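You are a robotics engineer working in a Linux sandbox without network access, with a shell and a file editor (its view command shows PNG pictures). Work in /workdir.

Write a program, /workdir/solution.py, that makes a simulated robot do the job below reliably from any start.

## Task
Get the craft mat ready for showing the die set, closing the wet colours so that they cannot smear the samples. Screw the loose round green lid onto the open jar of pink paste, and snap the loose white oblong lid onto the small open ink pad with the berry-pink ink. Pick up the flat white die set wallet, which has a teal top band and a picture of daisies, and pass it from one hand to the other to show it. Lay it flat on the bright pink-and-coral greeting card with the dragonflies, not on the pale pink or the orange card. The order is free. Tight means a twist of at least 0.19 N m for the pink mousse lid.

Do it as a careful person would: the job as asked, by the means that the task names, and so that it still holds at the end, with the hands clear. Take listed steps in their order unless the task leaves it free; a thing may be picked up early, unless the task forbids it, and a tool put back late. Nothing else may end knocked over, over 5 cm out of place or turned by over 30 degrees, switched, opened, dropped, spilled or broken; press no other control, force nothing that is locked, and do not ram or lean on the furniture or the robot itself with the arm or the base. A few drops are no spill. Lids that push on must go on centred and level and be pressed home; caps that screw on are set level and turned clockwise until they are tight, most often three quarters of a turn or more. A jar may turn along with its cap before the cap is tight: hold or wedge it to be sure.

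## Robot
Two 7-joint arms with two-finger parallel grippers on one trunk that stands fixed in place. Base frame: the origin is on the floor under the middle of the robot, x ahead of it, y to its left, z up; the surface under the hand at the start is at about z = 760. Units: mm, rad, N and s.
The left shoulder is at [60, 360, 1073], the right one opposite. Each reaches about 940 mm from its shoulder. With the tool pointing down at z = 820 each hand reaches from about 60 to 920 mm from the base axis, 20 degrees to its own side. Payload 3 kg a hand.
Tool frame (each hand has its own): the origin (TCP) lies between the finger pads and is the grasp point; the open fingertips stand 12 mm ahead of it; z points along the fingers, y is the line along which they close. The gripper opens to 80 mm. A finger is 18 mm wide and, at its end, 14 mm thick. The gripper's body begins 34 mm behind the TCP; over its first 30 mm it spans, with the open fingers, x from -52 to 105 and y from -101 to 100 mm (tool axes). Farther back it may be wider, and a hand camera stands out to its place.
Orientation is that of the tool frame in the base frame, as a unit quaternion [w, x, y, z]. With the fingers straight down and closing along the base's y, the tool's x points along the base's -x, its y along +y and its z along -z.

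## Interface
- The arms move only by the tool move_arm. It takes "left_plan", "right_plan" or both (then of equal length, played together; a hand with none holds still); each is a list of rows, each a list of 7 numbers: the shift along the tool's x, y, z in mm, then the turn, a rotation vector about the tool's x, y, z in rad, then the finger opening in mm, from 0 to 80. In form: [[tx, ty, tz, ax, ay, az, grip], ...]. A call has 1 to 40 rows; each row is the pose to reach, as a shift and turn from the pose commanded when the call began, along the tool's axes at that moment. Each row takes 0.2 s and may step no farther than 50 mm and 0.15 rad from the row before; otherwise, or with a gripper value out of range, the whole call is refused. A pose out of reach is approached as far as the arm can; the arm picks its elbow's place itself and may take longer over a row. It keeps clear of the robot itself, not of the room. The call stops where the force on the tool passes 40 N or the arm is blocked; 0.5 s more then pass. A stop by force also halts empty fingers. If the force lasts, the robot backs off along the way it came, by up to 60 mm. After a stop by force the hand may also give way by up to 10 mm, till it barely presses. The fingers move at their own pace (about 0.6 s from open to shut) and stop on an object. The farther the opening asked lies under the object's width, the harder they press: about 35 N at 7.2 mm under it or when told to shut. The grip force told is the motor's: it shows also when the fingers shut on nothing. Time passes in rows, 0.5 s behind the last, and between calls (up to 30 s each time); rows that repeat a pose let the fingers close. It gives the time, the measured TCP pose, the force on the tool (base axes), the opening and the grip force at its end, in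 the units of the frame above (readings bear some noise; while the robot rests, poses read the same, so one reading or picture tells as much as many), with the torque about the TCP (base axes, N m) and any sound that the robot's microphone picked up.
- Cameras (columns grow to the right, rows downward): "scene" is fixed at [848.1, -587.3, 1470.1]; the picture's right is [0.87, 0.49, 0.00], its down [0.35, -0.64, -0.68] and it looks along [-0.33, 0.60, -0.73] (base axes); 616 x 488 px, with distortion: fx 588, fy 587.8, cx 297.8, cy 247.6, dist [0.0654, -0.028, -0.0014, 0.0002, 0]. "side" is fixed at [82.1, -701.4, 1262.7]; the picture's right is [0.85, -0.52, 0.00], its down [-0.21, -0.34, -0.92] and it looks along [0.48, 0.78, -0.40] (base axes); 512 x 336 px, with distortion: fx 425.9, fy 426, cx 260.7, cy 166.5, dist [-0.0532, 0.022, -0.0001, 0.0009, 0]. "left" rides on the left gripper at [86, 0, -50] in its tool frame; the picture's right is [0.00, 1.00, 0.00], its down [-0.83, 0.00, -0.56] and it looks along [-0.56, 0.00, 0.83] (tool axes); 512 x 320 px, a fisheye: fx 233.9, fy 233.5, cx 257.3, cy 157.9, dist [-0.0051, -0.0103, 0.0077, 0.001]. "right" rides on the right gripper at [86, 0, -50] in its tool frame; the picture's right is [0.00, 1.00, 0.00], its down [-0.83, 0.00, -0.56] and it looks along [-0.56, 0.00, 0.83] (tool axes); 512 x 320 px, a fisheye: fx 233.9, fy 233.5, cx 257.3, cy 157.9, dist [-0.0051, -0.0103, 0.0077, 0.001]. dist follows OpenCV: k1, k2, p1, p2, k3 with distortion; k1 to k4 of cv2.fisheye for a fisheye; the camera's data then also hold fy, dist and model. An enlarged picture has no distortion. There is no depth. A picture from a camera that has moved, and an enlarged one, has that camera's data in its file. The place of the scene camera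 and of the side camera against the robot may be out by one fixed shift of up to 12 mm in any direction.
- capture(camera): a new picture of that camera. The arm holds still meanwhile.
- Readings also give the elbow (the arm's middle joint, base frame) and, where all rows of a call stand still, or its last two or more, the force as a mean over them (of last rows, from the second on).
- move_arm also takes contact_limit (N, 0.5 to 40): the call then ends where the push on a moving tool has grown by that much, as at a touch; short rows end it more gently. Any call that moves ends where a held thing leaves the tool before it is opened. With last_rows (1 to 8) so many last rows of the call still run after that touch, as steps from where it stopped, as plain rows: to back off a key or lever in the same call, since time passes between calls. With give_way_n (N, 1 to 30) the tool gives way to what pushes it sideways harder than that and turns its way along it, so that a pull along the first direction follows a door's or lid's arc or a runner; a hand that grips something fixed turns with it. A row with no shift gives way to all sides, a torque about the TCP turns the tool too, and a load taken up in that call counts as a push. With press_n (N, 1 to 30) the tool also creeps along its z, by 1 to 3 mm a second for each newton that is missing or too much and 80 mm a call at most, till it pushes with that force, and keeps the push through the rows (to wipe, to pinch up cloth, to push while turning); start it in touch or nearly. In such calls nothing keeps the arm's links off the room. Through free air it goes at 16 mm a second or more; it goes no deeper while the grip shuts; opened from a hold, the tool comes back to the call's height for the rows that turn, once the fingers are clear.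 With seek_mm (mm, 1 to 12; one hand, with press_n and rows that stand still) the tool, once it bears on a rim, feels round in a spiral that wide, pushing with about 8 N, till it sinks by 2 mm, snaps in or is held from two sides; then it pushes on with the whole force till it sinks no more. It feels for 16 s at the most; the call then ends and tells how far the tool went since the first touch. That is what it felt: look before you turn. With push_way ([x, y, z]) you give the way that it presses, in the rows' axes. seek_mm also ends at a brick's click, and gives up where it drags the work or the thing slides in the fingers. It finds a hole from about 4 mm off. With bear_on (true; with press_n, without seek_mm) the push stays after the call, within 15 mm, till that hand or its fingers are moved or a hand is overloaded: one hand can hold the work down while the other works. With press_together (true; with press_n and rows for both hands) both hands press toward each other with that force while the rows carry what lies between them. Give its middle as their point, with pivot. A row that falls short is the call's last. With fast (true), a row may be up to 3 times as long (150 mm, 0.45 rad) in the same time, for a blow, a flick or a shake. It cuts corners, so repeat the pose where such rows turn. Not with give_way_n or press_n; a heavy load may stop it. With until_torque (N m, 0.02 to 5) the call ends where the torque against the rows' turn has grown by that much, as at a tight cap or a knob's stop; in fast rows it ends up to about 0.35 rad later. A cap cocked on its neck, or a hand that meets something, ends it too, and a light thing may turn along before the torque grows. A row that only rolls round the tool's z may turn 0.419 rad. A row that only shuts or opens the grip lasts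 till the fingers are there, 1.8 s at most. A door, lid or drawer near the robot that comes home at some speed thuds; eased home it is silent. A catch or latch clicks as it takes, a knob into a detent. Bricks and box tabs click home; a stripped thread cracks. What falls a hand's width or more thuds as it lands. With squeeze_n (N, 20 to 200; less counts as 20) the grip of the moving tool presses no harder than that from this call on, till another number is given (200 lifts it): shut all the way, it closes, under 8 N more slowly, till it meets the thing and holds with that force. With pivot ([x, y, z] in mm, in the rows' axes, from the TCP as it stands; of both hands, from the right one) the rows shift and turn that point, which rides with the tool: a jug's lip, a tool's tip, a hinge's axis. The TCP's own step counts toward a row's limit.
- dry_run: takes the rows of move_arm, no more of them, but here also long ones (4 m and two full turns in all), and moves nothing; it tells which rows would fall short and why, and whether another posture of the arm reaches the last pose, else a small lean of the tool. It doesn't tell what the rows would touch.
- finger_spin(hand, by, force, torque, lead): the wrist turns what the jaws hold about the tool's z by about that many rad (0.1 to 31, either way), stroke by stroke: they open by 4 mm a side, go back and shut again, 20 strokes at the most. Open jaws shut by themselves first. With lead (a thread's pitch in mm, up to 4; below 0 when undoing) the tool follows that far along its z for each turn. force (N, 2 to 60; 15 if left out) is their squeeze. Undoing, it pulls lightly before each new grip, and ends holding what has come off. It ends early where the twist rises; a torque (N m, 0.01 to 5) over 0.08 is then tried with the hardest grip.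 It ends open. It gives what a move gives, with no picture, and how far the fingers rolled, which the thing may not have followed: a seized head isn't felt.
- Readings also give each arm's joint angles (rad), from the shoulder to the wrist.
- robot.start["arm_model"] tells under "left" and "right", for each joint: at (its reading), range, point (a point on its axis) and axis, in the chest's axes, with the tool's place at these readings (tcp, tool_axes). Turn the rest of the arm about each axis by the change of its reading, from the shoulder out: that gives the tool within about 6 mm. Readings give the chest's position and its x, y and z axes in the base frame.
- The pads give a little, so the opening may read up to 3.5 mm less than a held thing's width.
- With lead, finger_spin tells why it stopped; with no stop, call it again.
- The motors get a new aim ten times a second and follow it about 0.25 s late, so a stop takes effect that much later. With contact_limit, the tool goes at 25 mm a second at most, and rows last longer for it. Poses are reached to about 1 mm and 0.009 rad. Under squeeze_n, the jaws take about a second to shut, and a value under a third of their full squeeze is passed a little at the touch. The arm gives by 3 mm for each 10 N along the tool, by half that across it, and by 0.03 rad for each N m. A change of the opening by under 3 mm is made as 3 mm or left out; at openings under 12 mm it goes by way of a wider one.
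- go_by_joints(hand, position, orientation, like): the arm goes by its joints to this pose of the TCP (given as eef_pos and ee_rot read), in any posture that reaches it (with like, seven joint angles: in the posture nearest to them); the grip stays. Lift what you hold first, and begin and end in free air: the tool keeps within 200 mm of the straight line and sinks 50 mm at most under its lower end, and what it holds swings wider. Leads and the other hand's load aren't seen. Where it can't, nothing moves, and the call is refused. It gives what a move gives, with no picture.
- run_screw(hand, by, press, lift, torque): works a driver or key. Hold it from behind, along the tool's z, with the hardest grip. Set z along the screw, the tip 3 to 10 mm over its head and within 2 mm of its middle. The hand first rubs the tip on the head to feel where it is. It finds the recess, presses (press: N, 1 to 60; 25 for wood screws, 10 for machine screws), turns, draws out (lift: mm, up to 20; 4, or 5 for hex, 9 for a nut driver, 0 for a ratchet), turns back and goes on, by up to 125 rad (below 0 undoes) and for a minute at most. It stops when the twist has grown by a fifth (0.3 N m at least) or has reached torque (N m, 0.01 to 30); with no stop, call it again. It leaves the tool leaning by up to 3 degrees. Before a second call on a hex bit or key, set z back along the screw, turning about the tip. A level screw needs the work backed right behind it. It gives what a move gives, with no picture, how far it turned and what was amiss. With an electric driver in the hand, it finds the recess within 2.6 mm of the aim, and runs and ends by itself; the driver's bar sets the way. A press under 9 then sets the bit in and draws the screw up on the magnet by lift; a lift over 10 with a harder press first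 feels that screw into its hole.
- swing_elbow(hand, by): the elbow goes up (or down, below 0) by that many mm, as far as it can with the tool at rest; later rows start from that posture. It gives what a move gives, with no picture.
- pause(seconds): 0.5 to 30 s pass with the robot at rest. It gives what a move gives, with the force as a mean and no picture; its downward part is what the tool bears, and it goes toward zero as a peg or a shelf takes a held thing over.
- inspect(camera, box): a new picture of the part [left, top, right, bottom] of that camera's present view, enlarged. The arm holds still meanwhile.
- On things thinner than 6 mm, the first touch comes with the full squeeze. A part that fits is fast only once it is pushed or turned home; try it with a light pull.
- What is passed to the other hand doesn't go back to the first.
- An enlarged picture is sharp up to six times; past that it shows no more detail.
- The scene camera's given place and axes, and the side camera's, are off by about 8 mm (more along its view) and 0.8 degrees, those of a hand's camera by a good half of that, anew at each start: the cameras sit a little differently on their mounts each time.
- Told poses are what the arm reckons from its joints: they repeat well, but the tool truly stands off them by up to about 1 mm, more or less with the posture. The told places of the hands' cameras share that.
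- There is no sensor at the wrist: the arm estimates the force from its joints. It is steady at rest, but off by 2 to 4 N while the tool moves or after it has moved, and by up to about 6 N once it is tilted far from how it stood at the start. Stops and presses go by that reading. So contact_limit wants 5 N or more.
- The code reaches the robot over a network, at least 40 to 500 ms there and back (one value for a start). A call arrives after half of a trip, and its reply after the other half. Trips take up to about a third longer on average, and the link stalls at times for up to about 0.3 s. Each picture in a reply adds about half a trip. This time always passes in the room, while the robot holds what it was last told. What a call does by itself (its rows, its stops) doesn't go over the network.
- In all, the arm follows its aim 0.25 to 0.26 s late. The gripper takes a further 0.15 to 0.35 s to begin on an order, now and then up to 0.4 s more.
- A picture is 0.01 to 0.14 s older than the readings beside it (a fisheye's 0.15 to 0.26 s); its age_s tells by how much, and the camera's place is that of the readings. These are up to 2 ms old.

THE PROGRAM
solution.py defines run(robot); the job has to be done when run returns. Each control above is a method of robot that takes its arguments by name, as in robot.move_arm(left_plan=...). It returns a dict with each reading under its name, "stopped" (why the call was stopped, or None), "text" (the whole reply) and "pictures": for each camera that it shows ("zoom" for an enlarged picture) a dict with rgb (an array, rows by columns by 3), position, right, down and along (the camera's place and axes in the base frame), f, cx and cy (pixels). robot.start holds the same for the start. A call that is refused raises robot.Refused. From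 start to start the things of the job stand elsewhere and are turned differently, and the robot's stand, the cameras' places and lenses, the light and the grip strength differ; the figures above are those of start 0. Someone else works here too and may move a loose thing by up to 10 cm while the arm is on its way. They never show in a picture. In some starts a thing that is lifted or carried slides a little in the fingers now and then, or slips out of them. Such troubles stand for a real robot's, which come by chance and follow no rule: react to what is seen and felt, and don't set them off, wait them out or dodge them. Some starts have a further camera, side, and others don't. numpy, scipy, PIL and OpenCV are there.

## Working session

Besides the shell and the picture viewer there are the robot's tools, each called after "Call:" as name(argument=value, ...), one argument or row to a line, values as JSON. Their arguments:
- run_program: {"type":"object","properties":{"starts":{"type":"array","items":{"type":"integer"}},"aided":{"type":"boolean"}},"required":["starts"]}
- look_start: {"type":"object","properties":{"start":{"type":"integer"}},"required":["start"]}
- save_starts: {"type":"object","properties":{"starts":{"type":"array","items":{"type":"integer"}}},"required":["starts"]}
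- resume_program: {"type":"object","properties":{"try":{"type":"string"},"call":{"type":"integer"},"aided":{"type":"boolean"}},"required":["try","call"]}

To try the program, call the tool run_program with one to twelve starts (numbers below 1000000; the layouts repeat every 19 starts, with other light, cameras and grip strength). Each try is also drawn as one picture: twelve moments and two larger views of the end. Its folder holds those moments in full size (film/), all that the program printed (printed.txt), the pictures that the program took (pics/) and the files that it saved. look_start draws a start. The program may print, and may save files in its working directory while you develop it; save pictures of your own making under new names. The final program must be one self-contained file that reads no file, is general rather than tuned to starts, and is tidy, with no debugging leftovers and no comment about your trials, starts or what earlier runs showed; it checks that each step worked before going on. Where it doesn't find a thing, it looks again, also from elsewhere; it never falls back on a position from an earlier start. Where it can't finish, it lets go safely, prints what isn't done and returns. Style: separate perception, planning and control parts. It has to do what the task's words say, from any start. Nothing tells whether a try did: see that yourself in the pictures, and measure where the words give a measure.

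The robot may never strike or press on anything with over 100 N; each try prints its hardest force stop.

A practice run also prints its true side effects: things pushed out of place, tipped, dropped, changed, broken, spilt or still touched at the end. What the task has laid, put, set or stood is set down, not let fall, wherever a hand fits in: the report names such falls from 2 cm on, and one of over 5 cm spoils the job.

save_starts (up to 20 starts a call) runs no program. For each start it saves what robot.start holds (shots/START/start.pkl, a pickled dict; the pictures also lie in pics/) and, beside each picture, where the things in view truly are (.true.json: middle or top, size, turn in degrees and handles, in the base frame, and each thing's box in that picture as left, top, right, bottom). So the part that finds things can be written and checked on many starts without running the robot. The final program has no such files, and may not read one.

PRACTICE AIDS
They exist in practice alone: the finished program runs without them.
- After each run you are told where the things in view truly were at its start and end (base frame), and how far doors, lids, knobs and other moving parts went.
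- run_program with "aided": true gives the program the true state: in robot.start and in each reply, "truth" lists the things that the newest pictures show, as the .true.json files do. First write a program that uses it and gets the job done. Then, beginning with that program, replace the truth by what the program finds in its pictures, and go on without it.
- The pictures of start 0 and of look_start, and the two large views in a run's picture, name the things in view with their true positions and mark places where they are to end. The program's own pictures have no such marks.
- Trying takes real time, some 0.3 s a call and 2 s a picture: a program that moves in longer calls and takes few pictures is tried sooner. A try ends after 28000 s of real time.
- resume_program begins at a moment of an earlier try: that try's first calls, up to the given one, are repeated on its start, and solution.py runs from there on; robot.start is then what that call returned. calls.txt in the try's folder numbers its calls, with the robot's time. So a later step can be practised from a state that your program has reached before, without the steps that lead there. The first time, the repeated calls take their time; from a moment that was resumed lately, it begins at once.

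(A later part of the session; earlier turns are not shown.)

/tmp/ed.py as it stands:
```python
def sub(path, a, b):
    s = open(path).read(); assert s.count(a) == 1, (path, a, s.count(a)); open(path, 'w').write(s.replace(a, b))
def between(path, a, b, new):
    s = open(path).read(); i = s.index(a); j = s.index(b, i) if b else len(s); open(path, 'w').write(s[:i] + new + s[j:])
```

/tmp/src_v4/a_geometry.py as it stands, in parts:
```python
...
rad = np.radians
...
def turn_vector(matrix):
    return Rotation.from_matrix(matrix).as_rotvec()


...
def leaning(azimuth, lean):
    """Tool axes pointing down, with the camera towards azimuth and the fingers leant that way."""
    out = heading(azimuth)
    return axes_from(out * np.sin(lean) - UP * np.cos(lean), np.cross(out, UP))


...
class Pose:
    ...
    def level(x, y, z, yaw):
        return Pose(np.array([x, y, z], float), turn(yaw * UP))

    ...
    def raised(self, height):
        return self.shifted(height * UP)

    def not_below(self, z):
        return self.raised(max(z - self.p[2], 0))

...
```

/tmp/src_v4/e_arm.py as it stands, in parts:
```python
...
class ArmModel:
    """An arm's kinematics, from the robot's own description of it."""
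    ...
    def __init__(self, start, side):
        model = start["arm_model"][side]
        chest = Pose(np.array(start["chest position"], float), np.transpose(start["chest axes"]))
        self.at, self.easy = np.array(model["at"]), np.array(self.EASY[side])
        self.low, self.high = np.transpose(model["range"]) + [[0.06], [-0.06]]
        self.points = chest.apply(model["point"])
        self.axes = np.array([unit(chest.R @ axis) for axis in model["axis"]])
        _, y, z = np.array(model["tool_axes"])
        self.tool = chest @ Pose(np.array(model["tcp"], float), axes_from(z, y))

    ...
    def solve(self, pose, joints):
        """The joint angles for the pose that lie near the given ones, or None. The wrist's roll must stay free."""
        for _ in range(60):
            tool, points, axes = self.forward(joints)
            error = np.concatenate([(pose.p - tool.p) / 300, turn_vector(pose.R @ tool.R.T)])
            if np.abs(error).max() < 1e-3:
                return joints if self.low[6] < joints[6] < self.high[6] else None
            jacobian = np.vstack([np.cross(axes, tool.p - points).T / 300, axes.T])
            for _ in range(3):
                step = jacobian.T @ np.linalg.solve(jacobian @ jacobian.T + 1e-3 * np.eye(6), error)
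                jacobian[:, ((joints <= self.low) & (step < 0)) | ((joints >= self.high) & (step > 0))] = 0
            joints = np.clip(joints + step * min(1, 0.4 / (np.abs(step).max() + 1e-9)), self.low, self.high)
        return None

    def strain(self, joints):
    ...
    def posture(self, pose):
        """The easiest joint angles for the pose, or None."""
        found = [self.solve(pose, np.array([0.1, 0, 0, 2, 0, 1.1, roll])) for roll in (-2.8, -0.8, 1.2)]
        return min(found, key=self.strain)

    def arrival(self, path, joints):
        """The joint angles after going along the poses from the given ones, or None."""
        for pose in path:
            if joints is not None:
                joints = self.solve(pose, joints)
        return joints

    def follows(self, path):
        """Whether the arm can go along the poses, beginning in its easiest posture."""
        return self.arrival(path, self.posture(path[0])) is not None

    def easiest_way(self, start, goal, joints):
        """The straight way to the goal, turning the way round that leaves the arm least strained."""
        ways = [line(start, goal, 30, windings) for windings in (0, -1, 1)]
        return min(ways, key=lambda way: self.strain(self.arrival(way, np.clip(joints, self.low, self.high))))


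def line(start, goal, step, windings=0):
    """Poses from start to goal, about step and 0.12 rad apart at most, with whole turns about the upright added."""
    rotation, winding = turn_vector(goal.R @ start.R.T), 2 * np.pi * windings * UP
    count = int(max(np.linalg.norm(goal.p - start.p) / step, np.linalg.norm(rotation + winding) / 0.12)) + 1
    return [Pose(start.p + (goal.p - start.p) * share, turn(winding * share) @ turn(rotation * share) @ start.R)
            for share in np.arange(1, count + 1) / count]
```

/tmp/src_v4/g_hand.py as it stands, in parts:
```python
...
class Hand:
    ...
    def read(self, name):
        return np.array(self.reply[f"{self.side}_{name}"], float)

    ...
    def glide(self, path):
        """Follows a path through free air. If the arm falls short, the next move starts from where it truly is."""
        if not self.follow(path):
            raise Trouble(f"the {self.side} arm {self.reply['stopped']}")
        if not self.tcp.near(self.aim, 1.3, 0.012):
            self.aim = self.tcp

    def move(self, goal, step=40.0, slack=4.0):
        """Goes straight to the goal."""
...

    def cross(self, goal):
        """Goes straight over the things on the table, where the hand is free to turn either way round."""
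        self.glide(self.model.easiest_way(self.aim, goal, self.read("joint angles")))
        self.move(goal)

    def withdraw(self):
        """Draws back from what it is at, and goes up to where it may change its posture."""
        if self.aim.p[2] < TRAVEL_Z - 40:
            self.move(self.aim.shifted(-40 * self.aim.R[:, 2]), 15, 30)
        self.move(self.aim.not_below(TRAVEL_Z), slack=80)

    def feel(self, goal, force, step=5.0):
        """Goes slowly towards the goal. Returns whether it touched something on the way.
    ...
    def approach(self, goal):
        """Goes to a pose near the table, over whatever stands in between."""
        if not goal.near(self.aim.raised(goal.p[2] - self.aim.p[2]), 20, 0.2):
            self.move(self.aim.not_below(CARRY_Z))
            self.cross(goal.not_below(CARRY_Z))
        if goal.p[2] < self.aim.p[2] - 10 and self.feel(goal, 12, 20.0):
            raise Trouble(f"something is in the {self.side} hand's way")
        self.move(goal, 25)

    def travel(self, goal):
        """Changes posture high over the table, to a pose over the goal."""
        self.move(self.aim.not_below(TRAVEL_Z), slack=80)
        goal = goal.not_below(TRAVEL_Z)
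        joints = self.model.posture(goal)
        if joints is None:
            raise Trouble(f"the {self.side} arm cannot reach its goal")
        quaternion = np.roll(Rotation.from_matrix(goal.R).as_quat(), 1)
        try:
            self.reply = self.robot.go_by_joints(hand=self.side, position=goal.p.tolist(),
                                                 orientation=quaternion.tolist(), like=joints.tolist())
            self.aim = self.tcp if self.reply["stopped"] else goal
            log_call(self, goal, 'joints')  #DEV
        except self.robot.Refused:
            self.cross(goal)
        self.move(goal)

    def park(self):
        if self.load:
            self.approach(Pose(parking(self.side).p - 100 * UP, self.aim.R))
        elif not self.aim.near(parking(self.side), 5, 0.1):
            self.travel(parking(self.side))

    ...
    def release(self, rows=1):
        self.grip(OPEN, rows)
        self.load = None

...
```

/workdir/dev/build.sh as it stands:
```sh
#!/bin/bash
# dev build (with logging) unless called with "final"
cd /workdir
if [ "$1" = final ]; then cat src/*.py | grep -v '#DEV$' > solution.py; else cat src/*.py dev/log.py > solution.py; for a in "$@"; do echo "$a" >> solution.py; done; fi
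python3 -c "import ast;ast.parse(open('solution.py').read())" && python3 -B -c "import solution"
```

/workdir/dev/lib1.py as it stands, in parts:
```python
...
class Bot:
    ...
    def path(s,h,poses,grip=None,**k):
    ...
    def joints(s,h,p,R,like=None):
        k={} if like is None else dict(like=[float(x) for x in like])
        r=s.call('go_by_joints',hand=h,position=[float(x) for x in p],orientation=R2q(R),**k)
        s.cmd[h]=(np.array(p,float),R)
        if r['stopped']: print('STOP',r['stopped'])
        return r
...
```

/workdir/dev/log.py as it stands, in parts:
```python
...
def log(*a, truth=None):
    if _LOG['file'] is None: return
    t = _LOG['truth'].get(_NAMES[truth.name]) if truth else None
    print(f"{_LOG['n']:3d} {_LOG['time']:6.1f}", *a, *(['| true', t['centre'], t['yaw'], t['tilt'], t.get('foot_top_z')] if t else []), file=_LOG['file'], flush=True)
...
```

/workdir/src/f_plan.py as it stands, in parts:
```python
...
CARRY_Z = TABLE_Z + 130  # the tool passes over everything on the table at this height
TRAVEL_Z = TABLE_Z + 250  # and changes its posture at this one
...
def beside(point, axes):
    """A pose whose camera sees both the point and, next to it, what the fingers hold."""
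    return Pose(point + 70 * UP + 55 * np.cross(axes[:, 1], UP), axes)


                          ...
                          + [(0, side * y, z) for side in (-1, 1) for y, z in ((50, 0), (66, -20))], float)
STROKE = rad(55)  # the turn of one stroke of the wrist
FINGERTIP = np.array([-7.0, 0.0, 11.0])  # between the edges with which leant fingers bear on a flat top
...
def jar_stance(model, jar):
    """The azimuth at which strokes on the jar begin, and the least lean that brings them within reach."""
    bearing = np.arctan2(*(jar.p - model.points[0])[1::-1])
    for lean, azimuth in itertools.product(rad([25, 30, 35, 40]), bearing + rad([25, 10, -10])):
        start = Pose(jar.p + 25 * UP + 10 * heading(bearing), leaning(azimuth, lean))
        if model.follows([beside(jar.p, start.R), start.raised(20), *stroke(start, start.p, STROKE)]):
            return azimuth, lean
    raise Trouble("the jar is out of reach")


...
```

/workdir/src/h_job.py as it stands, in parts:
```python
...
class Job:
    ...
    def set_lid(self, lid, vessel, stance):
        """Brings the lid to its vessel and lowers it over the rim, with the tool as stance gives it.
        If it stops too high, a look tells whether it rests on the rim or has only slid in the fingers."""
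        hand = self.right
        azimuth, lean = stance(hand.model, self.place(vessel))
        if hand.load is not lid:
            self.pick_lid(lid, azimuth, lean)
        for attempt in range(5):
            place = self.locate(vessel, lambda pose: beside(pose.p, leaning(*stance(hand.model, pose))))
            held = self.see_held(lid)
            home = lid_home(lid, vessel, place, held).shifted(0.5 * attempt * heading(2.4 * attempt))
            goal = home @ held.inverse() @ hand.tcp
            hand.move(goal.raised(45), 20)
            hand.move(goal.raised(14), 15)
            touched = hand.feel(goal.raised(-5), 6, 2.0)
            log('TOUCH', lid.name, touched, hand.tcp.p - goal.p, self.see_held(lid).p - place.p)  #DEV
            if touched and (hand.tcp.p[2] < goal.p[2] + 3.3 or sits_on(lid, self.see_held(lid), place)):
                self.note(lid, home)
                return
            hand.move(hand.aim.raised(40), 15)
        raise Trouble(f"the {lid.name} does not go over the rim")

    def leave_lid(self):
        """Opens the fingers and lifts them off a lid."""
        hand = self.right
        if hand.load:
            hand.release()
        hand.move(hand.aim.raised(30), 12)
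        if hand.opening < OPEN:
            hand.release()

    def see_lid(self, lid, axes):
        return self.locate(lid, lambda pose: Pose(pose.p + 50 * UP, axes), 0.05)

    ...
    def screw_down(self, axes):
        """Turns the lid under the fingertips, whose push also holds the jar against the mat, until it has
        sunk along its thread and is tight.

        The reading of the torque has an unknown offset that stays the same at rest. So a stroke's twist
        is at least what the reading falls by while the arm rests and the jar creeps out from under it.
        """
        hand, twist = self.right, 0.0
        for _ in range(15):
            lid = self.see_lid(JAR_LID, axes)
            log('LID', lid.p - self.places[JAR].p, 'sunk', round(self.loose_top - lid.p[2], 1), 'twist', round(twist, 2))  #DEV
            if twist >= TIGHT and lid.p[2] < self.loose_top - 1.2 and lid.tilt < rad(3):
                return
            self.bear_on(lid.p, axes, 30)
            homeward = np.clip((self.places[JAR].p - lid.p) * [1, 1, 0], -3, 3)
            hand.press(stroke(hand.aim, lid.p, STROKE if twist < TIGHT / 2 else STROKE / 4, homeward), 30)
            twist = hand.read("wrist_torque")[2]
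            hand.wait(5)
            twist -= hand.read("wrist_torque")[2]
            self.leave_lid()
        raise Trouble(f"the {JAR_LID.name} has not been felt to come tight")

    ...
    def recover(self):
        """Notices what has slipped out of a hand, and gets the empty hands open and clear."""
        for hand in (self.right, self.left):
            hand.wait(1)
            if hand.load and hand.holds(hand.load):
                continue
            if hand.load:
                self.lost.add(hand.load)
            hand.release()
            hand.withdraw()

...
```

```bash
cd /workdir; cat > /tmp/e1.py <<'EOF'
exec(open('/tmp/ed.py').read())
sub('src/e_arm.py','''        self.low, self.high = np.transpose(model["range"]) + [[0.06], [-0.06]]
''','''        self.low, self.high = np.transpose(model["range"]) + [[0.06], [-0.06]]
        self.bounds = np.append(self.low[:6], -np.inf), np.append(self.high[:6], np.inf)
''')
sub('src/e_arm.py','''        """The joint angles for the pose that lie near the given ones, or None. The wrist's roll must stay free."""
''','''        """The joint angles for the pose that lie near the given ones, or None. The wrist may roll without end."""
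        low, high = self.bounds
''')
sub('src/e_arm.py','''                return joints if self.low[6] < joints[6] < self.high[6] else None
''','''                return joints
''')
sub('src/e_arm.py','''((joints <= self.low) & (step < 0)) | ((joints >= self.high) & (step > 0))] = 0''','''((joints <= low) & (step < 0)) | ((joints >= high) & (step > 0))] = 0''')
sub('src/e_arm.py','''(np.abs(step).max() + 1e-9)), self.low, self.high)
        return None
''','''(np.abs(step).max() + 1e-9)), low, high)
        return None

    def allows(self, joints):
        return joints is not None and self.low[6] < joints[6] < self.high[6]
''')
sub('src/e_arm.py','''        return min(found, key=self.strain)
''','''        return min(filter(self.allows, found), key=self.strain, default=None)
''')
sub('src/e_arm.py','''        return self.arrival(path, self.posture(path[0])) is not None
''','''        return self.allows(self.arrival(path, self.posture(path[0])))
''')
sub('src/e_arm.py','''self.arrival(way, np.clip(joints, self.low, self.high))''','''self.arrival(way, joints)''')
sub('src/f_plan.py','STROKE = rad(55)','STROKE = rad(50)')
sub('src/f_plan.py','bearing + rad([25, 10, -10])','bearing + rad([15, 0, -15])')
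sub('src/h_job.py','hand.feel(goal.raised(-5), 6, 2.0)','hand.feel(goal.raised(-10), 6, 2.0)')
sub('src/h_job.py','for _ in range(15):','for _ in range(18):')
sub('src/h_job.py','''        """Notices what has slipped out of a hand, and gets the empty hands open and clear."""''','''        """Notices what has slipped out of a hand, and gets the empty hands open, clear and unwound."""''')
sub('src/h_job.py','''            hand.release()
            hand.withdraw()

    def let_go''','''            hand.release()
            hand.withdraw()
        for hand in (self.right, self.left):
            if not hand.load:
                hand.park()

    def let_go''')
sub('src/g_hand.py','''            self.move(self.aim.not_below(CARRY_Z))
            self.cross''','''            self.move(self.aim.not_below(CARRY_Z), slack=25)
            self.cross''')
EOF
python3 /tmp/e1.py; cat src/e_arm.py | sed -n 5,75p
cat > /tmp/t2.py <<'EOF'
import sys,pickle,glob,json,numpy as np
def load(dirn,name):
    src=''.join(open(f).read() for f in sorted(glob.glob(dirn+'/*.py')))+open('/workdir/dev/log.py').read()
    open(f'/tmp/{name}.py','w').write(src); sys.path.insert(0,'/tmp'); return __import__(name)
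M=load('/workdir/src','sb')
for k in range(19):
    st=pickle.load(open(f'/workdir/shots/{k}/start.pkl','rb'))
    T={}
    for f in glob.glob(f'/workdir/shots/{k}/pics/*.true.json'):
        j=json.load(open(f)); j=j['things'] if isinstance(j,dict) and 'things' in j else j
        for t in j: T[t['name']]=t
    m=M.ArmModel(st,'right')
    jar=T['pink mousse jar']['centre']; lid=T['pink mousse lid']['centre']
    J=M.Pose.level(jar[0],jar[1],802,0)
    az,lean=M.jar_stance(m,J)
    goal=M.beside(J.p,M.leaning(az,lean)).not_below(M.CARRY_Z)
    out=[]
    for a in (15,30,45,0,-30):
        s=M.Pose(np.array([lid[0],lid[1],890.]),M.leaning(np.radians(a),lean))
        q=m.posture(s)
        if q is None: out.append(None); continue
        way=m.easiest_way(s,goal,q); out.append((len(way), m.arrival(way,q)[6].round(2)))
    print(k,np.round(jar[:2]),np.degrees([az,lean]).round(),m.posture(goal).round(1),out)
EOF
python3 /tmp/t2.py
```

```text
# ======================================================================================

class ArmModel:
    """An arm's kinematics, from the robot's own description of it."""

    # Postures far from all joint limits. The right wrist is kept wound back, as it has to turn a lid clockwise.
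    EASY = {"left": [0.0, 0.0, 0.0, 1.8, 0.0, 1.3, -0.8], "right": [0.0, 0.0, 0.0, 1.8, 0.0, 1.3, -1.5]}

    def __init__(self, start, side):
        model = start["arm_model"][side]
        chest = Pose(np.array(start["chest position"], float), np.transpose(start["chest axes"]))
        self.at, self.easy = np.array(model["at"]), np.array(self.EASY[side])
        self.low, self.high = np.transpose(model["range"]) + [[0.06], [-0.06]]
        self.bounds = np.append(self.low[:6], -np.inf), np.append(self.high[:6], np.inf)
        self.points = chest.apply(model["point"])
        self.axes = np.array([unit(chest.R @ axis) for axis in model["axis"]])
        _, y, z = np.array(model["tool_axes"])
        self.tool = chest @ Pose(np.array(model["tcp"], float), axes_from(z, y))

    def forward(self, joints):
        """The tool's pose, and each joint's point and axis."""
        link, points, axes = Pose(np.zeros(3), np.eye(3)), [], []
        for point, axis, rotation in zip(self.points, self.axes, turn(self.axes * (joints - self.at)[:, None])):
            points.append(link.apply(point))
            axes.append(link.R @ axis)
            link = link @ Pose(point - rotation @ point, rotation)
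        return link @ self.tool, np.array(points), np.array(axes)

    def solve(self, pose, joints):
        """The joint angles for the pose that lie near the given ones, or None. The wrist may roll without end."""
        low, high = self.bounds
        for _ in range(60):
            tool, points, axes = self.forward(joints)
            error = np.concatenate([(pose.p - tool.p) / 300, turn_vector(pose.R @ tool.R.T)])
            if np.abs(error).max() < 1e-3:
                return joints
            jacobian = np.vstack([np.cross(axes, tool.p - points).T / 300, axes.T])
            for _ in range(3):
                step = jacobian.T @ np.linalg.solve(jacobian @ jacobian.T + 1e-3 * np.eye(6), error)
                jacobian[:, ((joints <= low) & (step < 0)) | ((joints >= high) & (step > 0))] = 0
            joints = np.clip(joints + step * min(1, 0.4 / (np.abs(step).max() + 1e-9)), low, high)
        return None

    def allows(self, joints):
        return joints is not None and self.low[6] < joints[6] < self.high[6]

    def strain(self, joints):
        return np.inf if joints is None else np.linalg.norm((joints - self.easy) / (self.high - self.low))

    def posture(self, pose):
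        """The easiest joint angles for the pose, or None."""
        found = [self.solve(pose, np.array([0.1, 0, 0, 2, 0, 1.1, roll])) for roll in (-2.8, -0.8, 1.2)]
        return min(filter(self.allows, found), key=self.strain, default=None)

    def arrival(self, path, joints):
        """The joint angles after going along the poses from the given ones, or None."""
        for pose in path:
            if joints is not None:
                joints = self.solve(pose, joints)
        return joints

    def follows(self, path):
        """Whether the arm can go along the poses, beginning in its easiest posture."""
        return self.allows(self.arrival(path, self.posture(path[0])))

    def easiest_way(self, start, goal, joints):
        """The straight way to the goal, turning the way round that leaves the arm least strained."""
        ways = [line(start, goal, 30, windings) for windings in (0, -1, 1)]
        return min(ways, key=lambda way: self.strain(self.arrival(way, joints)))

Traceback (most recent call last):
  File "/tmp/t2.py", line 13, in <module>
    jar=T['pink mousse jar']['centre']; lid=T['pink mousse lid']['centre']
                                            ~^^^^^^^^^^^^^^^^^^^
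KeyError: 'pink mousse lid'
```

```bash
cd /workdir; cat > /tmp/e1.py <<'EOF'
exec(open('/tmp/ed.py').read())
between('src/e_arm.py','    def arrival(self','    def easiest_way','''    def trace(self, path, joints):
        """The given joint angles and those at each pose of the path, with None from where it is out of reach."""
        postures = [joints]
        for pose in path:
            postures.append(None if postures[-1] is None else self.solve(pose, postures[-1]))
        return postures

    def follows(self, path):
        """Whether the arm can go along the poses, beginning in its easiest posture."""
        return all(map(self.allows, self.trace(path, self.posture(path[0]))))

''')
sub('src/e_arm.py','self.arrival(way, joints)','self.trace(way, joints)[-1]')
EOF
python3 /tmp/e1.py; sed -n 48,80p src/e_arm.py
sed -i "s/lid=T\['pink mousse lid'\]\['centre'\]/lid=T['pink mousse lid']['centre'] if 'pink mousse lid' in T else [450,0]/; s/m.arrival(way,q)\[6\].round(2)/float(m.trace(way,q)[-1][6].round(2))/" /tmp/t2.py; python3 /tmp/t2.py; python3 /tmp/t.py 2>&1 | cut -c1-900
```

```text
    def allows(self, joints):
        return joints is not None and self.low[6] < joints[6] < self.high[6]

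    def strain(self, joints):
        return np.inf if joints is None else np.linalg.norm((joints - self.easy) / (self.high - self.low))

    def posture(self, pose):
        """The easiest joint angles for the pose, or None."""
        found = [self.solve(pose, np.array([0.1, 0, 0, 2, 0, 1.1, roll])) for roll in (-2.8, -0.8, 1.2)]
        return min(filter(self.allows, found), key=self.strain, default=None)

    def trace(self, path, joints):
        """The given joint angles and those at each pose of the path, with None from where it is out of reach."""
        postures = [joints]
        for pose in path:
            postures.append(None if postures[-1] is None else self.solve(pose, postures[-1]))
        return postures

    def follows(self, path):
        """Whether the arm can go along the poses, beginning in its easiest posture."""
        return all(map(self.allows, self.trace(path, self.posture(path[0]))))

    def easiest_way(self, start, goal, joints):
        """The straight way to the goal, turning the way round that leaves the arm least strained."""
        ways = [line(start, goal, 30, windings) for windings in (0, -1, 1)]
        return min(ways, key=lambda way: self.strain(self.trace(way, joints)[-1]))


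def line(start, goal, step, windings=0):
    """Poses from start to goal, about step and 0.12 rad apart at most, with whole turns about the upright added."""
    rotation, winding = turn_vector(goal.R @ start.R.T), 2 * np.pi * windings * UP
    count = int(max(np.linalg.norm(goal.p - start.p) / step, np.linalg.norm(rotation + winding) / 0.12)) + 1
    return [Pose(start.p + (goal.p - start.p) * share, turn(winding * share) @ turn(rotation * share) @ start.R)
0 [ 786. -202.] [27. 25.] [-0.2  0.6  0.4  2.  -0.3  0.2 -3.3] [(13, -3.07), (13, -3.1), (13, -3.23), (13, -2.99), (13, -3.02)]
1 [ 831. -167.] [29. 25.] [-0.2  0.7  0.4  1.7 -0.3  0.3 -3.3] [(13, -3.11), (13, -3.13), (13, -3.25), (13, -3.04), (13, -3.06)]
2 [ 783. -204.] [27. 25.] [-0.2  0.6  0.4  2.  -0.3  0.2 -3.3] [(13, -3.07), (13, -3.1), (13, -3.23), (13, -2.99), (13, -3.02)]
3 [ 771. -224.] [26. 25.] [-0.3  0.5  0.4  2.  -0.2  0.2 -3.3] [(13, -3.06), (13, -3.09), (13, -3.23), (13, -2.99), (13, -3.02)]
4 [ 832. -103.] [33. 25.] [-0.1  0.8  0.5  1.6 -0.4  0.4 -3.2] [(13, -3.11), (13, -3.14), (13, -3.25), (13, -3.05), (13, -3.06)]
5 [ 825. -208.] [26. 25.] [-0.2  0.7  0.4  1.8 -0.3  0.3 -3.3] [(14, -3.1), (14, -3.13), (14, -3.25), (14, -3.03), (14, -3.05)]
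6 [832. -60.] [36. 25.] [-0.1  0.8  0.5  1.6 -0.4  0.4 -3.2] [(12, -3.12), (12, -3.15), (12, -3.25), (12, -3.06), (12, -3.07)]
7 [ 832. -172.] [29. 25.] [-0.2  0.7  0.4  1.7 -0.3  0.3 -3.3] [(13, -3.11), (13, -3.13), (13, -3.25), (13, -3.04), (13, -3.06)]
8 [853. -82.] [34. 25.] [-0.1  0.9  0.5  1.5 -0.4  0.5 -3.2] [(13, -3.14), (13, -3.17), (13, -3.27), (13, -3.08), (13, -3.09)]
9 [836. -92.] [34. 25.] [-0.1  0.8  0.5  1.6 -0.4  0.4 -3.2] [(13, -3.12), (13, -3.15), (13, -3.25), (13, -3.05), (13, -3.07)]
10 [787. -90.] [35. 25.] [-0.1  0.7  0.5  1.8 -0.4  0.3 -3.2] [(11, -3.07), (11, -3.1), (11, -3.23), (11, -3.0), (11, -3.02)]
11 [ 822. -119.] [33. 25.] [-0.1  0.7  0.5  1.7 -0.4  0.4 -3.2] [(13, -3.09), (13, -3.12), (13, -3.2), (13, -3.04), (13, -3.04)]
12 [ 794. -164.] [30. 25.] [-0.2  0.6  0.4  1.9 -0.3  0.3 -3.3] [(12, -3.08), (12, -3.1), (12, -3.23), (12, -3.0), (12, -3.03)]
13 [ 782. -194.] [28. 25.] [-0.2  0.6  0.4  2.  -0.3  0.2 -3.3] [(12, -3.07), (12, -3.1), (12, -3.23), (12, -2.99), (12, -3.02)]
14 [ 832. -170.] [29. 25.] [-0.2  0.7  0.4  1.7 -0.3  0.3 -3.3] [(13, -3.11), (13, -3.13), (13, -3.25), (13, -3.04), (13, -3.06)]
0 [(array([22., 25.]), array([-66.,   0.]), ['xxxxx', 'xxxxx', 'xxxxx', 'xxxxxx', 'xxxxxx', 'xxxxxx'], [(110, 170), (110, 170), (110, 170), (-110, -170), (-110, -170), (-110, -170)]), (array([27., 25.]), array([-66.,   0.]), ['xxxxx', 'xxxxx', 'xxxxx', 'xxxxxx', 'xxxxxx', 'xxxxxx'], [(110, 170), (110, 170), (110, 170), (-110, -170), (-110, -170), (-110, -170)])] (array([22., 25.]), array([-66.,   0.]))
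1 [(array([39., 25.]), array([-66.,   0.]), ['xxxxx', 'xxxxx', 'xxxxx', 'xxxxxx', 'xxxxxx', 'xxxxxx'], [(110, 170), (110, 170), (110, 170), (-110, -170), (-110, -170), (-110, -140)]), (array([29., 25.]), array([-66.,   0.]), ['xxxxx', 'xxxxx', 'xxxxx', 'xxxxxx', 'xxxxxx', 'xxxxxx'], [(110, 170), (110, 170), (110, 170), (-110, -170), (-110, -170), (-110, -140)])] (array([39., 25.]), array([-66.,   0.]))
2 [(array([22., 25.]), array([-66.,   0.]), ['xxxxx', 'xxxxx', 'xxxxx', 'xxxxxx', 'xxxxxx', 'xxxxxx'], [(110, 170), (110, 170), (110, 170), (-110, -170), (-110, -170), (-110, -170)]), (array([27., 25.]), array([-66.,   0.]), ['xxxxx', 'xxxxx', 'xxxxx', 'xxxxxx', 'xxxxxx', 'xxxxxx'], [(110, 170), (110, 170), (110, 170), (-110, -170), (-110, -170), (-110, -170)])] (array([22., 25.]), array([-66.,   0.]))
3 [(array([21., 25.]), array([-66.,   0.]), ['xxxxx', 'xxxxx', 'xxxxx', 'xxxxxx', 'xxxxxx', 'xxxxxx'], [(110, 170), (110, 170), (110, 170), (-110, -170), (-110, -170), (-110, -170)]), (array([26., 25.]), array([-66.,   0.]), ['xxxxx', 'xxxxx', 'xxxxx', 'xxxxxx', 'xxxxxx', 'xxxxxx'], [(110, 170), (110, 170), (110, 170), (-110, -170), (-110, -170), (-110, -170)])] (array([21., 25.]), array([-66.,   0.]))
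4 [(array([43., 25.]), array([-66.,   0.]), ['xxxxx', 'xxxxx', 'xxxxx', 'xxxxxx', 'xxxxxx', 'xxxxxx'], [(110, 170), (110, 170), (110, 170), (-110, -170), (-110, -170), (-110, -140)]), (array([33., 25.]), array([-66.,   0.]), ['xxxxx', 'xxxxx', 'xxxxx', 'xxxxxx', 'xxxxxx', 'xxxxxx'], [(110, 170), (110, 170), (110, 170), (-110, -170), (-110, -170), (-110, -140)])] (array([43., 25.]), array([-66.,   0.]))
5 [(array([36., 25.]), array([-66.,   0.]), ['xxxxx', 'xxxxx', 'xxxxx', 'xxxxxx', 'xxxxxx', 'xxxxxx'], [(110, 170), (110, 170), (110, 170), (-110, -170), (-110, -170), (-110, -170)]), (array([26., 25.]), array([-66.,   0.]), ['xxxxx', 'xxxxx', 'xxxxx', 'xxxxxx', 'xxxxxx', 'xxxxxx'], [(110, 170), (110, 170), (110, 170), (-110, -170), (-110, -170), (-110, -170)])] (array([36., 25.]), array([-66.,   0.]))
6 [(array([46., 25.]), array([-66.,   0.]), ['xxxxx', 'xxxxx', 'xxxxx', 'xxxxxx', 'xxxxxx', 'xxxxxx'], [(110, 170), (110, 170), (110, 170), (-110, -170), (-110, -170), (-110, -140)]), (array([36., 25.]), array([-66.,   0.]), ['xxxxx', 'xxxxx', 'xxxxx', 'xxxxxx', 'xxxxxx', 'xxxxxx'], [(110, 170), (110, 170), (110, 170), (-110, -170), (-110, -170), (-110, -140)])] (array([46., 25.]), array([-66.,   0.]))
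7 [(array([39., 25.]), array([-66.,   0.]), ['xxxxx', 'xxxxx', 'xxxxx', 'xxxxxx', 'xxxxxx', 'xxxxxx'], [(110, 170), (110, 170), (110, 170), (-110, -170), (-110, -170), (-110, -140)]), (array([29., 25.]), array([-66.,   0.]), ['xxxxx', 'xxxxx', 'xxxxx', 'xxxxxx', 'xxxxxx', 'xxxxxx'], [(110, 170), (110, 170), (110, 170), (-110, -170), (-110, -170), (-110, -140)])] (array([39., 25.]), array([-66.,   0.]))
8 [(array([44., 25.]), array([-66.,   0.]), ['xxxxx', 'xxxxx', 'xxxxx', 'xxxxxx', 'xxxxxx', 'xxxxxx'], [(110, 170), (110, 170), (110, 170), (-110, -170), (-110, -170), (-110, -140)]), (array([34., 25.]), array([-66.,   0.]), ['xxxxx', 'xxxxx', 'xxxxx', 'xxxxxx', 'xxxxxx', 'xxxxxx'], [(110, 170), (110, 170), (110, 170), (-110, -170), (-110, -170), (-110, -140)])] (array([44., 25.]), array([-66.,   0.]))
9 [(array([44., 25.]), array([-66.,   0.]), ['xxxxx', 'xxxxx', 'xxxxx', 'xxxxxx', 'xxxxxx', 'xxxxxx'], [(110, 170), (110, 170), (110, 170), (-110, -170), (-110, -170), (-110, -140)]), (array([34., 25.]), array([-66.,   0.]), ['xxxxx', 'xxxxx', 'xxxxx', 'xxxxxx', 'xxxxxx', 'xxxxxx'], [(110, 170), (110, 170), (110, 170), (-110, -170), (-110, -170), (-110, -140)])] (array([44., 25.]), array([-66.,   0.]))
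10 [(array([45., 25.]), array([-66.,   0.]), ['xxxxx', 'xxxxx', 'xxxxx', 'xxxxxx', 'xxxxxx', 'xxxxxx'], [(110, 170), (110, 170), (110, 170), (-110, -170), (-110, -170), (-110, -170)]), (array([35., 25.]), array([-66.,   0.]), ['xxxxx', 'xxxxx', 'xxxxx', 'xxxxxx', 'xxxxxx', 'xxxxxx'], [(110, 170), (110, 170), (110, 170), (-110, -170), (-110, -170), (-110, -170)])] (array([45., 25.]), array([-66.,   0.]))
11 [(array([43., 25.]), array([-66.,   0.]), ['xxxxx', 'xxxxx', 'xxxxx', 'xxxxxx', 'xxxxxx', 'xxxxxx'], [(110, 170), (110, 170), (110, 170), (-110, -170), (-110, -170), (-110, -140)]), (array([33., 25.]), array([-66.,   0.]), ['xxxxx', 'xxxxx', 'xxxxx', 'xxxxxx', 'xxxxxx', 'xxxxxx'], [(110, 170), (110, 170), (110, 170), (-110, -170), (-110, -170), (-110, -140)])] (array([43., 25.]), array([-66.,   0.]))
12 [(array([40., 25.]), array([-66.,   0.]), ['xxxxx', 'xxxxx', 'xxxxx', 'xxxxxx', 'xxxxxx', 'xxxxxx'], [(110, 170), (110, 170), (110, 170), (-110, -170), (-110, -170), (-110, -170)]), (array([30., 25.]), array([-66.,   0.]), ['xxxxx', 'xxxxx', 'xxxxx', 'xxxxxx', 'xxxxxx', 'xxxxxx'], [(110, 170), (110, 170), (110, 170), (-110, -170), (-110, -170), (-110, -170)])] (array([40., 25.]), array([-66.,   0.]))
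13 [(array([23., 25.]), array([-66.,   0.]), ['xxxxx', 'xxxxx', 'xxxxx', 'xxxxxx', 'xxxxxx', 'xxxxxx'], [(110, 170), (110, 170), (110, 170), (-110, -170), (-110, -170), (-110, -170)]), (array([28., 25.]), array([-66.,   0.]), ['xxxxx', 'xxxxx', 'xxxxx', 'xxxxxx', 'xxxxxx', 'xxxxxx'], [(110, 170), (110, 170), (110, 170), (-110, -170), (-110, -170), (-110, -170)])] (array([23., 25.]), array([-66.,   0.]))
14 [(array([39., 25.]), array([-66.,   0.]), ['xxxxx', 'xxxxx', 'xxxxx', 'xxxxxx', 'xxxxxx', 'xxxxxx'], [(110, 170), (110, 170), (110, 170), (-110, -170), (-110, -170), (-110, -140)]), (array([29., 25.]), array([-66.,   0.]), ['xxxxx', 'xxxxx', 'xxxxx', 'xxxxxx', 'xxxxxx', 'xxxxxx'], [(110, 170), (110, 170), (110, 170), (-110, -170), (-110, -170), (-110, -140)])] (array([39., 25.]), array([-66.,   0.]))
15 [(array([42., 30.]), array([-66.,   0.]), ['xxxxx', 'xxxxx', 'xxxxx', 'xxxxxx', 'xxxxxx', 'xxxxxx'], [(110, 170), (110, 170), (110, 170), (-110, -170), (-110, -170), ()]), (array([32., 35.]), array([-66.,   0.]), ['xxxxx', 'xxxxx', 'xxxxx', 'xxxxxx', 'xxxxxx', 'xxxxxx'], [(110, 170), (110, 170), (110, 170), (-110, -170), (-110, -170), ()])] (array([42., 30.]), array([-66.,   0.]))
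16 [(array([44., 25.]), array([-66.,   0.]), ['xxxxx', 'xxxxx', 'xxxxx', 'xxxxxx', 'xxxxxx', 'xxxxxx'], [(110, 170), (110, 170), (110, 170), (-110, -170), (-110, -170), (-110, -170)]), (array([34., 25.]), array([-66.,   0.]), ['xxxxx', 'xxxxx', 'xxxxx', 'xxxxxx', 'xxxxxx', 'xxxxxx'], [(110, 170), (110, 170), (110, 170), (-110, -170), (-110, -170), (-110, -170)])] (array([44., 25.]), array([-66.,   0.]))
17 [(array([45., 25.]), array([-66.,   0.]), ['xxxxx', 'xxxxx', 'xxxxx', 'xxxxxx', 'xxxxxx', 'xxxxxx'], [(110, 170), (110, 170), (110, 170), (-110, -170), (-110, -170), (-110, -140)]), (array([35., 25.]), array([-66.,   0.]), ['xxxxx', 'xxxxx', 'xxxxx', 'xxxxxx', 'xxxxxx', 'xxxxxx'], [(110, 170), (110, 170), (110, 170), (-110, -170), (-110, -170), (-110, -140)])] (array([45., 25.]), array([-66.,   0.]))
18 [(array([43., 25.]), array([-66.,   0.]), ['xxxxx', 'xxxxx', 'xxxxx', 'xxxxxx', 'xxxxxx', 'xxxxxx'], [(110, 170), (110, 170), (110, 170), (-110, -170), (-110, -170), (-110, -140)]), (array([33., 25.]), array([-66.,   0.]), ['xxxxx', 'xxxxx', 'xxxxx', 'xxxxxx', 'xxxxxx', 'xxxxxx'], [(110, 170), (110, 170), (110, 170), (-110, -170), (-110, -170), (-110, -140)])] (array([43., 25.]), array([-66.,   0.]))Traceback (most recent call last):
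  File "/tmp/t2.py", line 22, in <module>
    way=m.easiest_way(s,goal,q); out.append((len(way), float(m.trace(way,q)[-1][6].round(2))))
                                                             ~~~~~~~~~~~~~~~~~~^^^
TypeError: 'NoneType' object is not subscriptable
```

```bash
cd /workdir; cat > /tmp/e1.py <<'EOF'
exec(open('/tmp/ed.py').read())
between('src/e_arm.py','    def trace(self','def line(start','''    def follows(self, path):
        """Whether the arm can go along the poses, beginning in its easiest posture."""
        joints = self.posture(path[0])
        for pose in path:
            if joints is not None:
                joints = self.solve(pose, joints)
        return joints is not None

    def windings(self, start, goal, joints):
        """The whole turns that a hand pointing down has to add on its way to end in the goal's easiest posture."""
        wanted = self.posture(goal)
        if wanted is None or goal.R[2, 2] > -0.6:
            return 0
        return round((joints[6] - turn_vector(goal.R @ start.R.T)[2] - wanted[6]) / (2 * np.pi))


''')
sub('src/e_arm.py','''        self.bounds = np.append(self.low[:6], -np.inf), np.append(self.high[:6], np.inf)
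''','')
sub('src/e_arm.py','''or None. The wrist may roll without end."""
        low, high = self.bounds
''','''or None. The wrist's roll must stay free."""
''')
sub('src/e_arm.py','''                return joints
''','''                return joints if self.low[6] < joints[6] < self.high[6] else None
''')
sub('src/e_arm.py','''((joints <= low) & (step < 0)) | ((joints >= high) & (step > 0))] = 0''','''((joints <= self.low) & (step < 0)) | ((joints >= self.high) & (step > 0))] = 0''')
between('src/e_arm.py','''(np.abs(step).max() + 1e-9)), low, high)''','    def posture','''(np.abs(step).max() + 1e-9)), self.low, self.high)
        return None

''')
sub('src/e_arm.py','''        return min(filter(self.allows, found), key=self.strain, default=None)
''','''        return min((joints for joints in found if joints is not None), default=None,
                   key=lambda joints: np.linalg.norm((joints - self.easy) / (self.high - self.low)))
''')
sub('src/f_plan.py','bearing + rad([15, 0, -15])','bearing + rad([15, 25, 0])')
between('src/g_hand.py','    def cross(self','    def withdraw','''    def cross(self, goal, height):
        """Goes straight to a pose at least this high over the goal, turning the way round that suits the wrist."""
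        windings = self.model.windings(self.aim, goal, self.read("joint angles"))
        self.glide(line(self.aim, goal.not_below(height), 30, windings))
        self.move(goal.not_below(height), slack=15)

''')
sub('src/g_hand.py','self.cross(goal.not_below(CARRY_Z))','self.cross(goal, CARRY_Z)')
sub('src/g_hand.py','            self.cross(goal)\n','            self.cross(goal, TRAVEL_Z)\n')
EOF
python3 /tmp/e1.py; cat src/e_arm.py; sed -n 45,125p src/g_hand.py
```

```text
# ======================================================================================
# Planning: what the arm can reach
# ======================================================================================

class ArmModel:
    """An arm's kinematics, from the robot's own description of it."""

    # Postures far from all joint limits. The right wrist is kept wound back, as it has to turn a lid clockwise.
    EASY = {"left": [0.0, 0.0, 0.0, 1.8, 0.0, 1.3, -0.8], "right": [0.0, 0.0, 0.0, 1.8, 0.0, 1.3, -1.5]}

    def __init__(self, start, side):
        model = start["arm_model"][side]
        chest = Pose(np.array(start["chest position"], float), np.transpose(start["chest axes"]))
        self.at, self.easy = np.array(model["at"]), np.array(self.EASY[side])
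        self.low, self.high = np.transpose(model["range"]) + [[0.06], [-0.06]]
        self.points = chest.apply(model["point"])
        self.axes = np.array([unit(chest.R @ axis) for axis in model["axis"]])
        _, y, z = np.array(model["tool_axes"])
        self.tool = chest @ Pose(np.array(model["tcp"], float), axes_from(z, y))

    def forward(self, joints):
        """The tool's pose, and each joint's point and axis."""
        link, points, axes = Pose(np.zeros(3), np.eye(3)), [], []
        for point, axis, rotation in zip(self.points, self.axes, turn(self.axes * (joints - self.at)[:, None])):
            points.append(link.apply(point))
            axes.append(link.R @ axis)
            link = link @ Pose(point - rotation @ point, rotation)
        return link @ self.tool, np.array(points), np.array(axes)

    def solve(self, pose, joints):
        """The joint angles for the pose that lie near the given ones, or None. The wrist's roll must stay free."""
        for _ in range(60):
            tool, points, axes = self.forward(joints)
            error = np.concatenate([(pose.p - tool.p) / 300, turn_vector(pose.R @ tool.R.T)])
            if np.abs(error).max() < 1e-3:
                return joints if self.low[6] < joints[6] < self.high[6] else None
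            jacobian = np.vstack([np.cross(axes, tool.p - points).T / 300, axes.T])
            for _ in range(3):
                step = jacobian.T @ np.linalg.solve(jacobian @ jacobian.T + 1e-3 * np.eye(6), error)
                jacobian[:, ((joints <= self.low) & (step < 0)) | ((joints >= self.high) & (step > 0))] = 0
            joints = np.clip(joints + step * min(1, 0.4 / (np.abs(step).max() + 1e-9)), self.low, self.high)
        return None

    def posture(self, pose):
        """The easiest joint angles for the pose, or None."""
        found = [self.solve(pose, np.array([0.1, 0, 0, 2, 0, 1.1, roll])) for roll in (-2.8, -0.8, 1.2)]
        return min((joints for joints in found if joints is not None), default=None,
                   key=lambda joints: np.linalg.norm((joints - self.easy) / (self.high - self.low)))

    def follows(self, path):
        """Whether the arm can go along the poses, beginning in its easiest posture."""
        joints = self.posture(path[0])
        for pose in path:
            if joints is not None:
                joints = self.solve(pose, joints)
        return joints is not None

    def windings(self, start, goal, joints):
        """The whole turns that a hand pointing down has to add on its way to end in the goal's easiest posture."""
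        wanted = self.posture(goal)
        if wanted is None or goal.R[2, 2] > -0.6:
            return 0
        return round((joints[6] - turn_vector(goal.R @ start.R.T)[2] - wanted[6]) / (2 * np.pi))


def line(start, goal, step, windings=0):
    """Poses from start to goal, about step and 0.12 rad apart at most, with whole turns about the upright added."""
    rotation, winding = turn_vector(goal.R @ start.R.T), 2 * np.pi * windings * UP
    count = int(max(np.linalg.norm(goal.p - start.p) / step, np.linalg.norm(rotation + winding) / 0.12)) + 1
    return [Pose(start.p + (goal.p - start.p) * share, turn(winding * share) @ turn(rotation * share) @ start.R)
            for share in np.arange(1, count + 1) / count]

    def follow(self, path, **options):
        return all(self.play(path[first:first + 20], **options) for first in range(0, len(path), 20))

    def glide(self, path):
        """Follows a path through free air. If the arm falls short, the next move starts from where it truly is."""
        if not self.follow(path):
            raise Trouble(f"the {self.side} arm {self.reply['stopped']}")
        if not self.tcp.near(self.aim, 1.3, 0.012):
            self.aim = self.tcp

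    def move(self, goal, step=40.0, slack=4.0):
        """Goes straight to the goal."""
        for _ in range(3):
            if self.tcp.near(goal, 1.3, 0.012) and self.aim.near(goal, 0.3, 0.003):
                return
            self.glide(line(self.aim, goal, step))
        if not self.tcp.near(goal, slack, slack / 100):
            raise Trouble(f"the {self.side} arm cannot reach its goal")

    def cross(self, goal, height):
        """Goes straight to a pose at least this high over the goal, turning the way round that suits the wrist."""
        windings = self.model.windings(self.aim, goal, self.read("joint angles"))
        self.glide(line(self.aim, goal.not_below(height), 30, windings))
        self.move(goal.not_below(height), slack=15)

    def withdraw(self):
        """Draws back from what it is at, and goes up to where it may change its posture."""
        if self.aim.p[2] < TRAVEL_Z - 40:
            self.move(self.aim.shifted(-40 * self.aim.R[:, 2]), 15, 30)
        self.move(self.aim.not_below(TRAVEL_Z), slack=80)

    def feel(self, goal, force, step=5.0):
        """Goes slowly towards the goal. Returns whether it touched something on the way.
        The reading of the force is rough, so a touch counts only when it comes again at the same place."""
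        for count in range(4):
            before = self.tcp
            if self.follow(line(self.aim, goal, step), contact_limit=force):
                return False
            if "force" not in self.reply["stopped"]:
                raise Trouble(f"the {self.side} arm {self.reply['stopped']}")
            if count and self.tcp.near(before, 2):
                break
        return True

    def press(self, path, force):
        """Follows the path while pushing down."""
        return self.play(path, press_n=force, push_way=(-self.aim.R.T @ UP).tolist())

    def approach(self, goal):
        """Goes to a pose near the table, over whatever stands in between."""
        if not goal.near(self.aim.raised(goal.p[2] - self.aim.p[2]), 20, 0.2):
            self.move(self.aim.not_below(CARRY_Z), slack=25)
            self.cross(goal, CARRY_Z)
        if goal.p[2] < self.aim.p[2] - 10 and self.feel(goal, 12, 20.0):
            raise Trouble(f"something is in the {self.side} hand's way")
        self.move(goal, 25)

    def travel(self, goal):
        """Changes posture high over the table, to a pose over the goal."""
        self.move(self.aim.not_below(TRAVEL_Z), slack=80)
        goal = goal.not_below(TRAVEL_Z)
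        joints = self.model.posture(goal)
        if joints is None:
            raise Trouble(f"the {self.side} arm cannot reach its goal")
        quaternion = np.roll(Rotation.from_matrix(goal.R).as_quat(), 1)
        try:
            self.reply = self.robot.go_by_joints(hand=self.side, position=goal.p.tolist(),
                                                 orientation=quaternion.tolist(), like=joints.tolist())
            self.aim = self.tcp if self.reply["stopped"] else goal
            log_call(self, goal, 'joints')  #DEV
        except self.robot.Refused:
            self.cross(goal, TRAVEL_Z)
        self.move(goal)

    def park(self):
        if self.load:
            self.approach(Pose(parking(self.side).p - 100 * UP, self.aim.R))
        elif not self.aim.near(parking(self.side), 5, 0.1):
            self.travel(parking(self.side))
```

```bash
cd /workdir; python3 - <<'EOF'
s=open('/tmp/t2.py').read()
s=s.replace("goal=M.beside(J.p,M.leaning(az,lean)).not_below(M.CARRY_Z)","goal=M.beside(J.p,M.leaning(az,lean))")
s=s.replace("way=m.easiest_way(s,goal,q); out.append((len(way), float(m.trace(way,q)[-1][6].round(2))))","out.append(m.windings(s,goal,q))")
s=s.replace("(15,30,45,0,-30)","(15,30,45,0,-30,-90,180,135,100)")
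open('/tmp/t2.py','w').write(s)
EOF
python3 /tmp/t2.py; bash dev/build.sh; python3 -c "import ast;ast.parse(open('solution.py').read())"
```

```text
0 [ 786. -202.] [27. 25.] [-0.2  0.6  0.4  2.  -0.3  0.2 -3.3] [0, 0, 0, 0, 0, 0, 1, 1, 1]
1 [ 831. -167.] [29. 25.] [-0.2  0.8  0.4  1.7 -0.4  0.3 -3.2] [0, 0, 0, 0, 0, 0, 1, 1, 1]
2 [ 783. -204.] [27. 25.] [-0.2  0.6  0.4  2.  -0.3  0.2 -3.3] [0, 0, 0, 0, 0, 0, 1, 1, 1]
3 [ 771. -224.] [26. 25.] [-0.3  0.6  0.4  2.  -0.3  0.2 -3.3] [0, 0, 0, 0, 0, 0, 1, 1, 1]
4 [ 832. -103.] [33. 25.] [-0.1  0.8  0.5  1.6 -0.4  0.4 -3.2] [0, 0, 0, 0, 0, 0, 1, 1, 1]
5 [ 825. -208.] [26. 25.] [-0.2  0.7  0.4  1.8 -0.4  0.3 -3.3] [0, 0, 0, 0, 0, 0, 1, 1, 1]
6 [832. -60.] [36. 25.] [-0.1  0.9  0.5  1.6 -0.4  0.4 -3.2] [0, 0, 0, 0, 0, 0, 1, 1, 1]
7 [ 832. -172.] [29. 25.] [-0.2  0.8  0.4  1.7 -0.4  0.3 -3.2] [0, 0, 0, 0, 0, 0, 1, 1, 1]
8 [853. -82.] [34. 25.] [-0.1  0.9  0.5  1.5 -0.4  0.4 -3.2] [0, 0, 0, 0, 0, 0, 1, 1, 1]
9 [836. -92.] [34. 25.] [-0.1  0.8  0.5  1.6 -0.4  0.4 -3.2] [0, 0, 0, 0, 0, 0, 1, 1, 1]
10 [787. -90.] [35. 25.] [-0.1  0.7  0.5  1.8 -0.4  0.3 -3.2] [0, 0, 0, 0, 0, 0, 1, 1, 1]
11 [ 822. -119.] [33. 25.] [-0.1  0.8  0.5  1.7 -0.4  0.3 -3.2] [0, 0, 0, 0, 0, 0, 1, 1, 1]
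12 [ 794. -164.] [30. 25.] [-0.2  0.7  0.4  1.9 -0.4  0.2 -3.2] [0, 0, 0, 0, 0, 0, 1, 1, 1]
13 [ 782. -194.] [28. 25.] [-0.2  0.6  0.4  2.  -0.3  0.2 -3.3] [0, 0, 0, 0, 0, 0, 1, 1, 1]
14 [ 832. -170.] [29. 25.] [-0.2  0.8  0.4  1.7 -0.4  0.3 -3.2] [0, 0, 0, 0, 0, 0, 1, 1, 1]
15 [ 889. -105.] [42. 30.] [-0.2  1.   0.6  1.3 -0.5  0.5 -3.5] [0, 0, 0, 0, 0, 0, 1, 1, 1]
16 [ 785. -106.] [34. 25.] [-0.1  0.7  0.4  1.8 -0.4  0.3 -3.2] [0, 0, 0, 0, 0, 0, 1, 1, 1]
17 [819. -81.] [35. 25.] [-0.1  0.8  0.5  1.7 -0.4  0.4 -3.2] [0, 0, 0, 0, 0, 0, 1, 1, 1]
18 [ 843. -102.] [33. 25.] [-0.1  0.8  0.5  1.6 -0.4  0.4 -3.2] [0, 0, 0, 0, 0, 0, 1, 1, 1]
```

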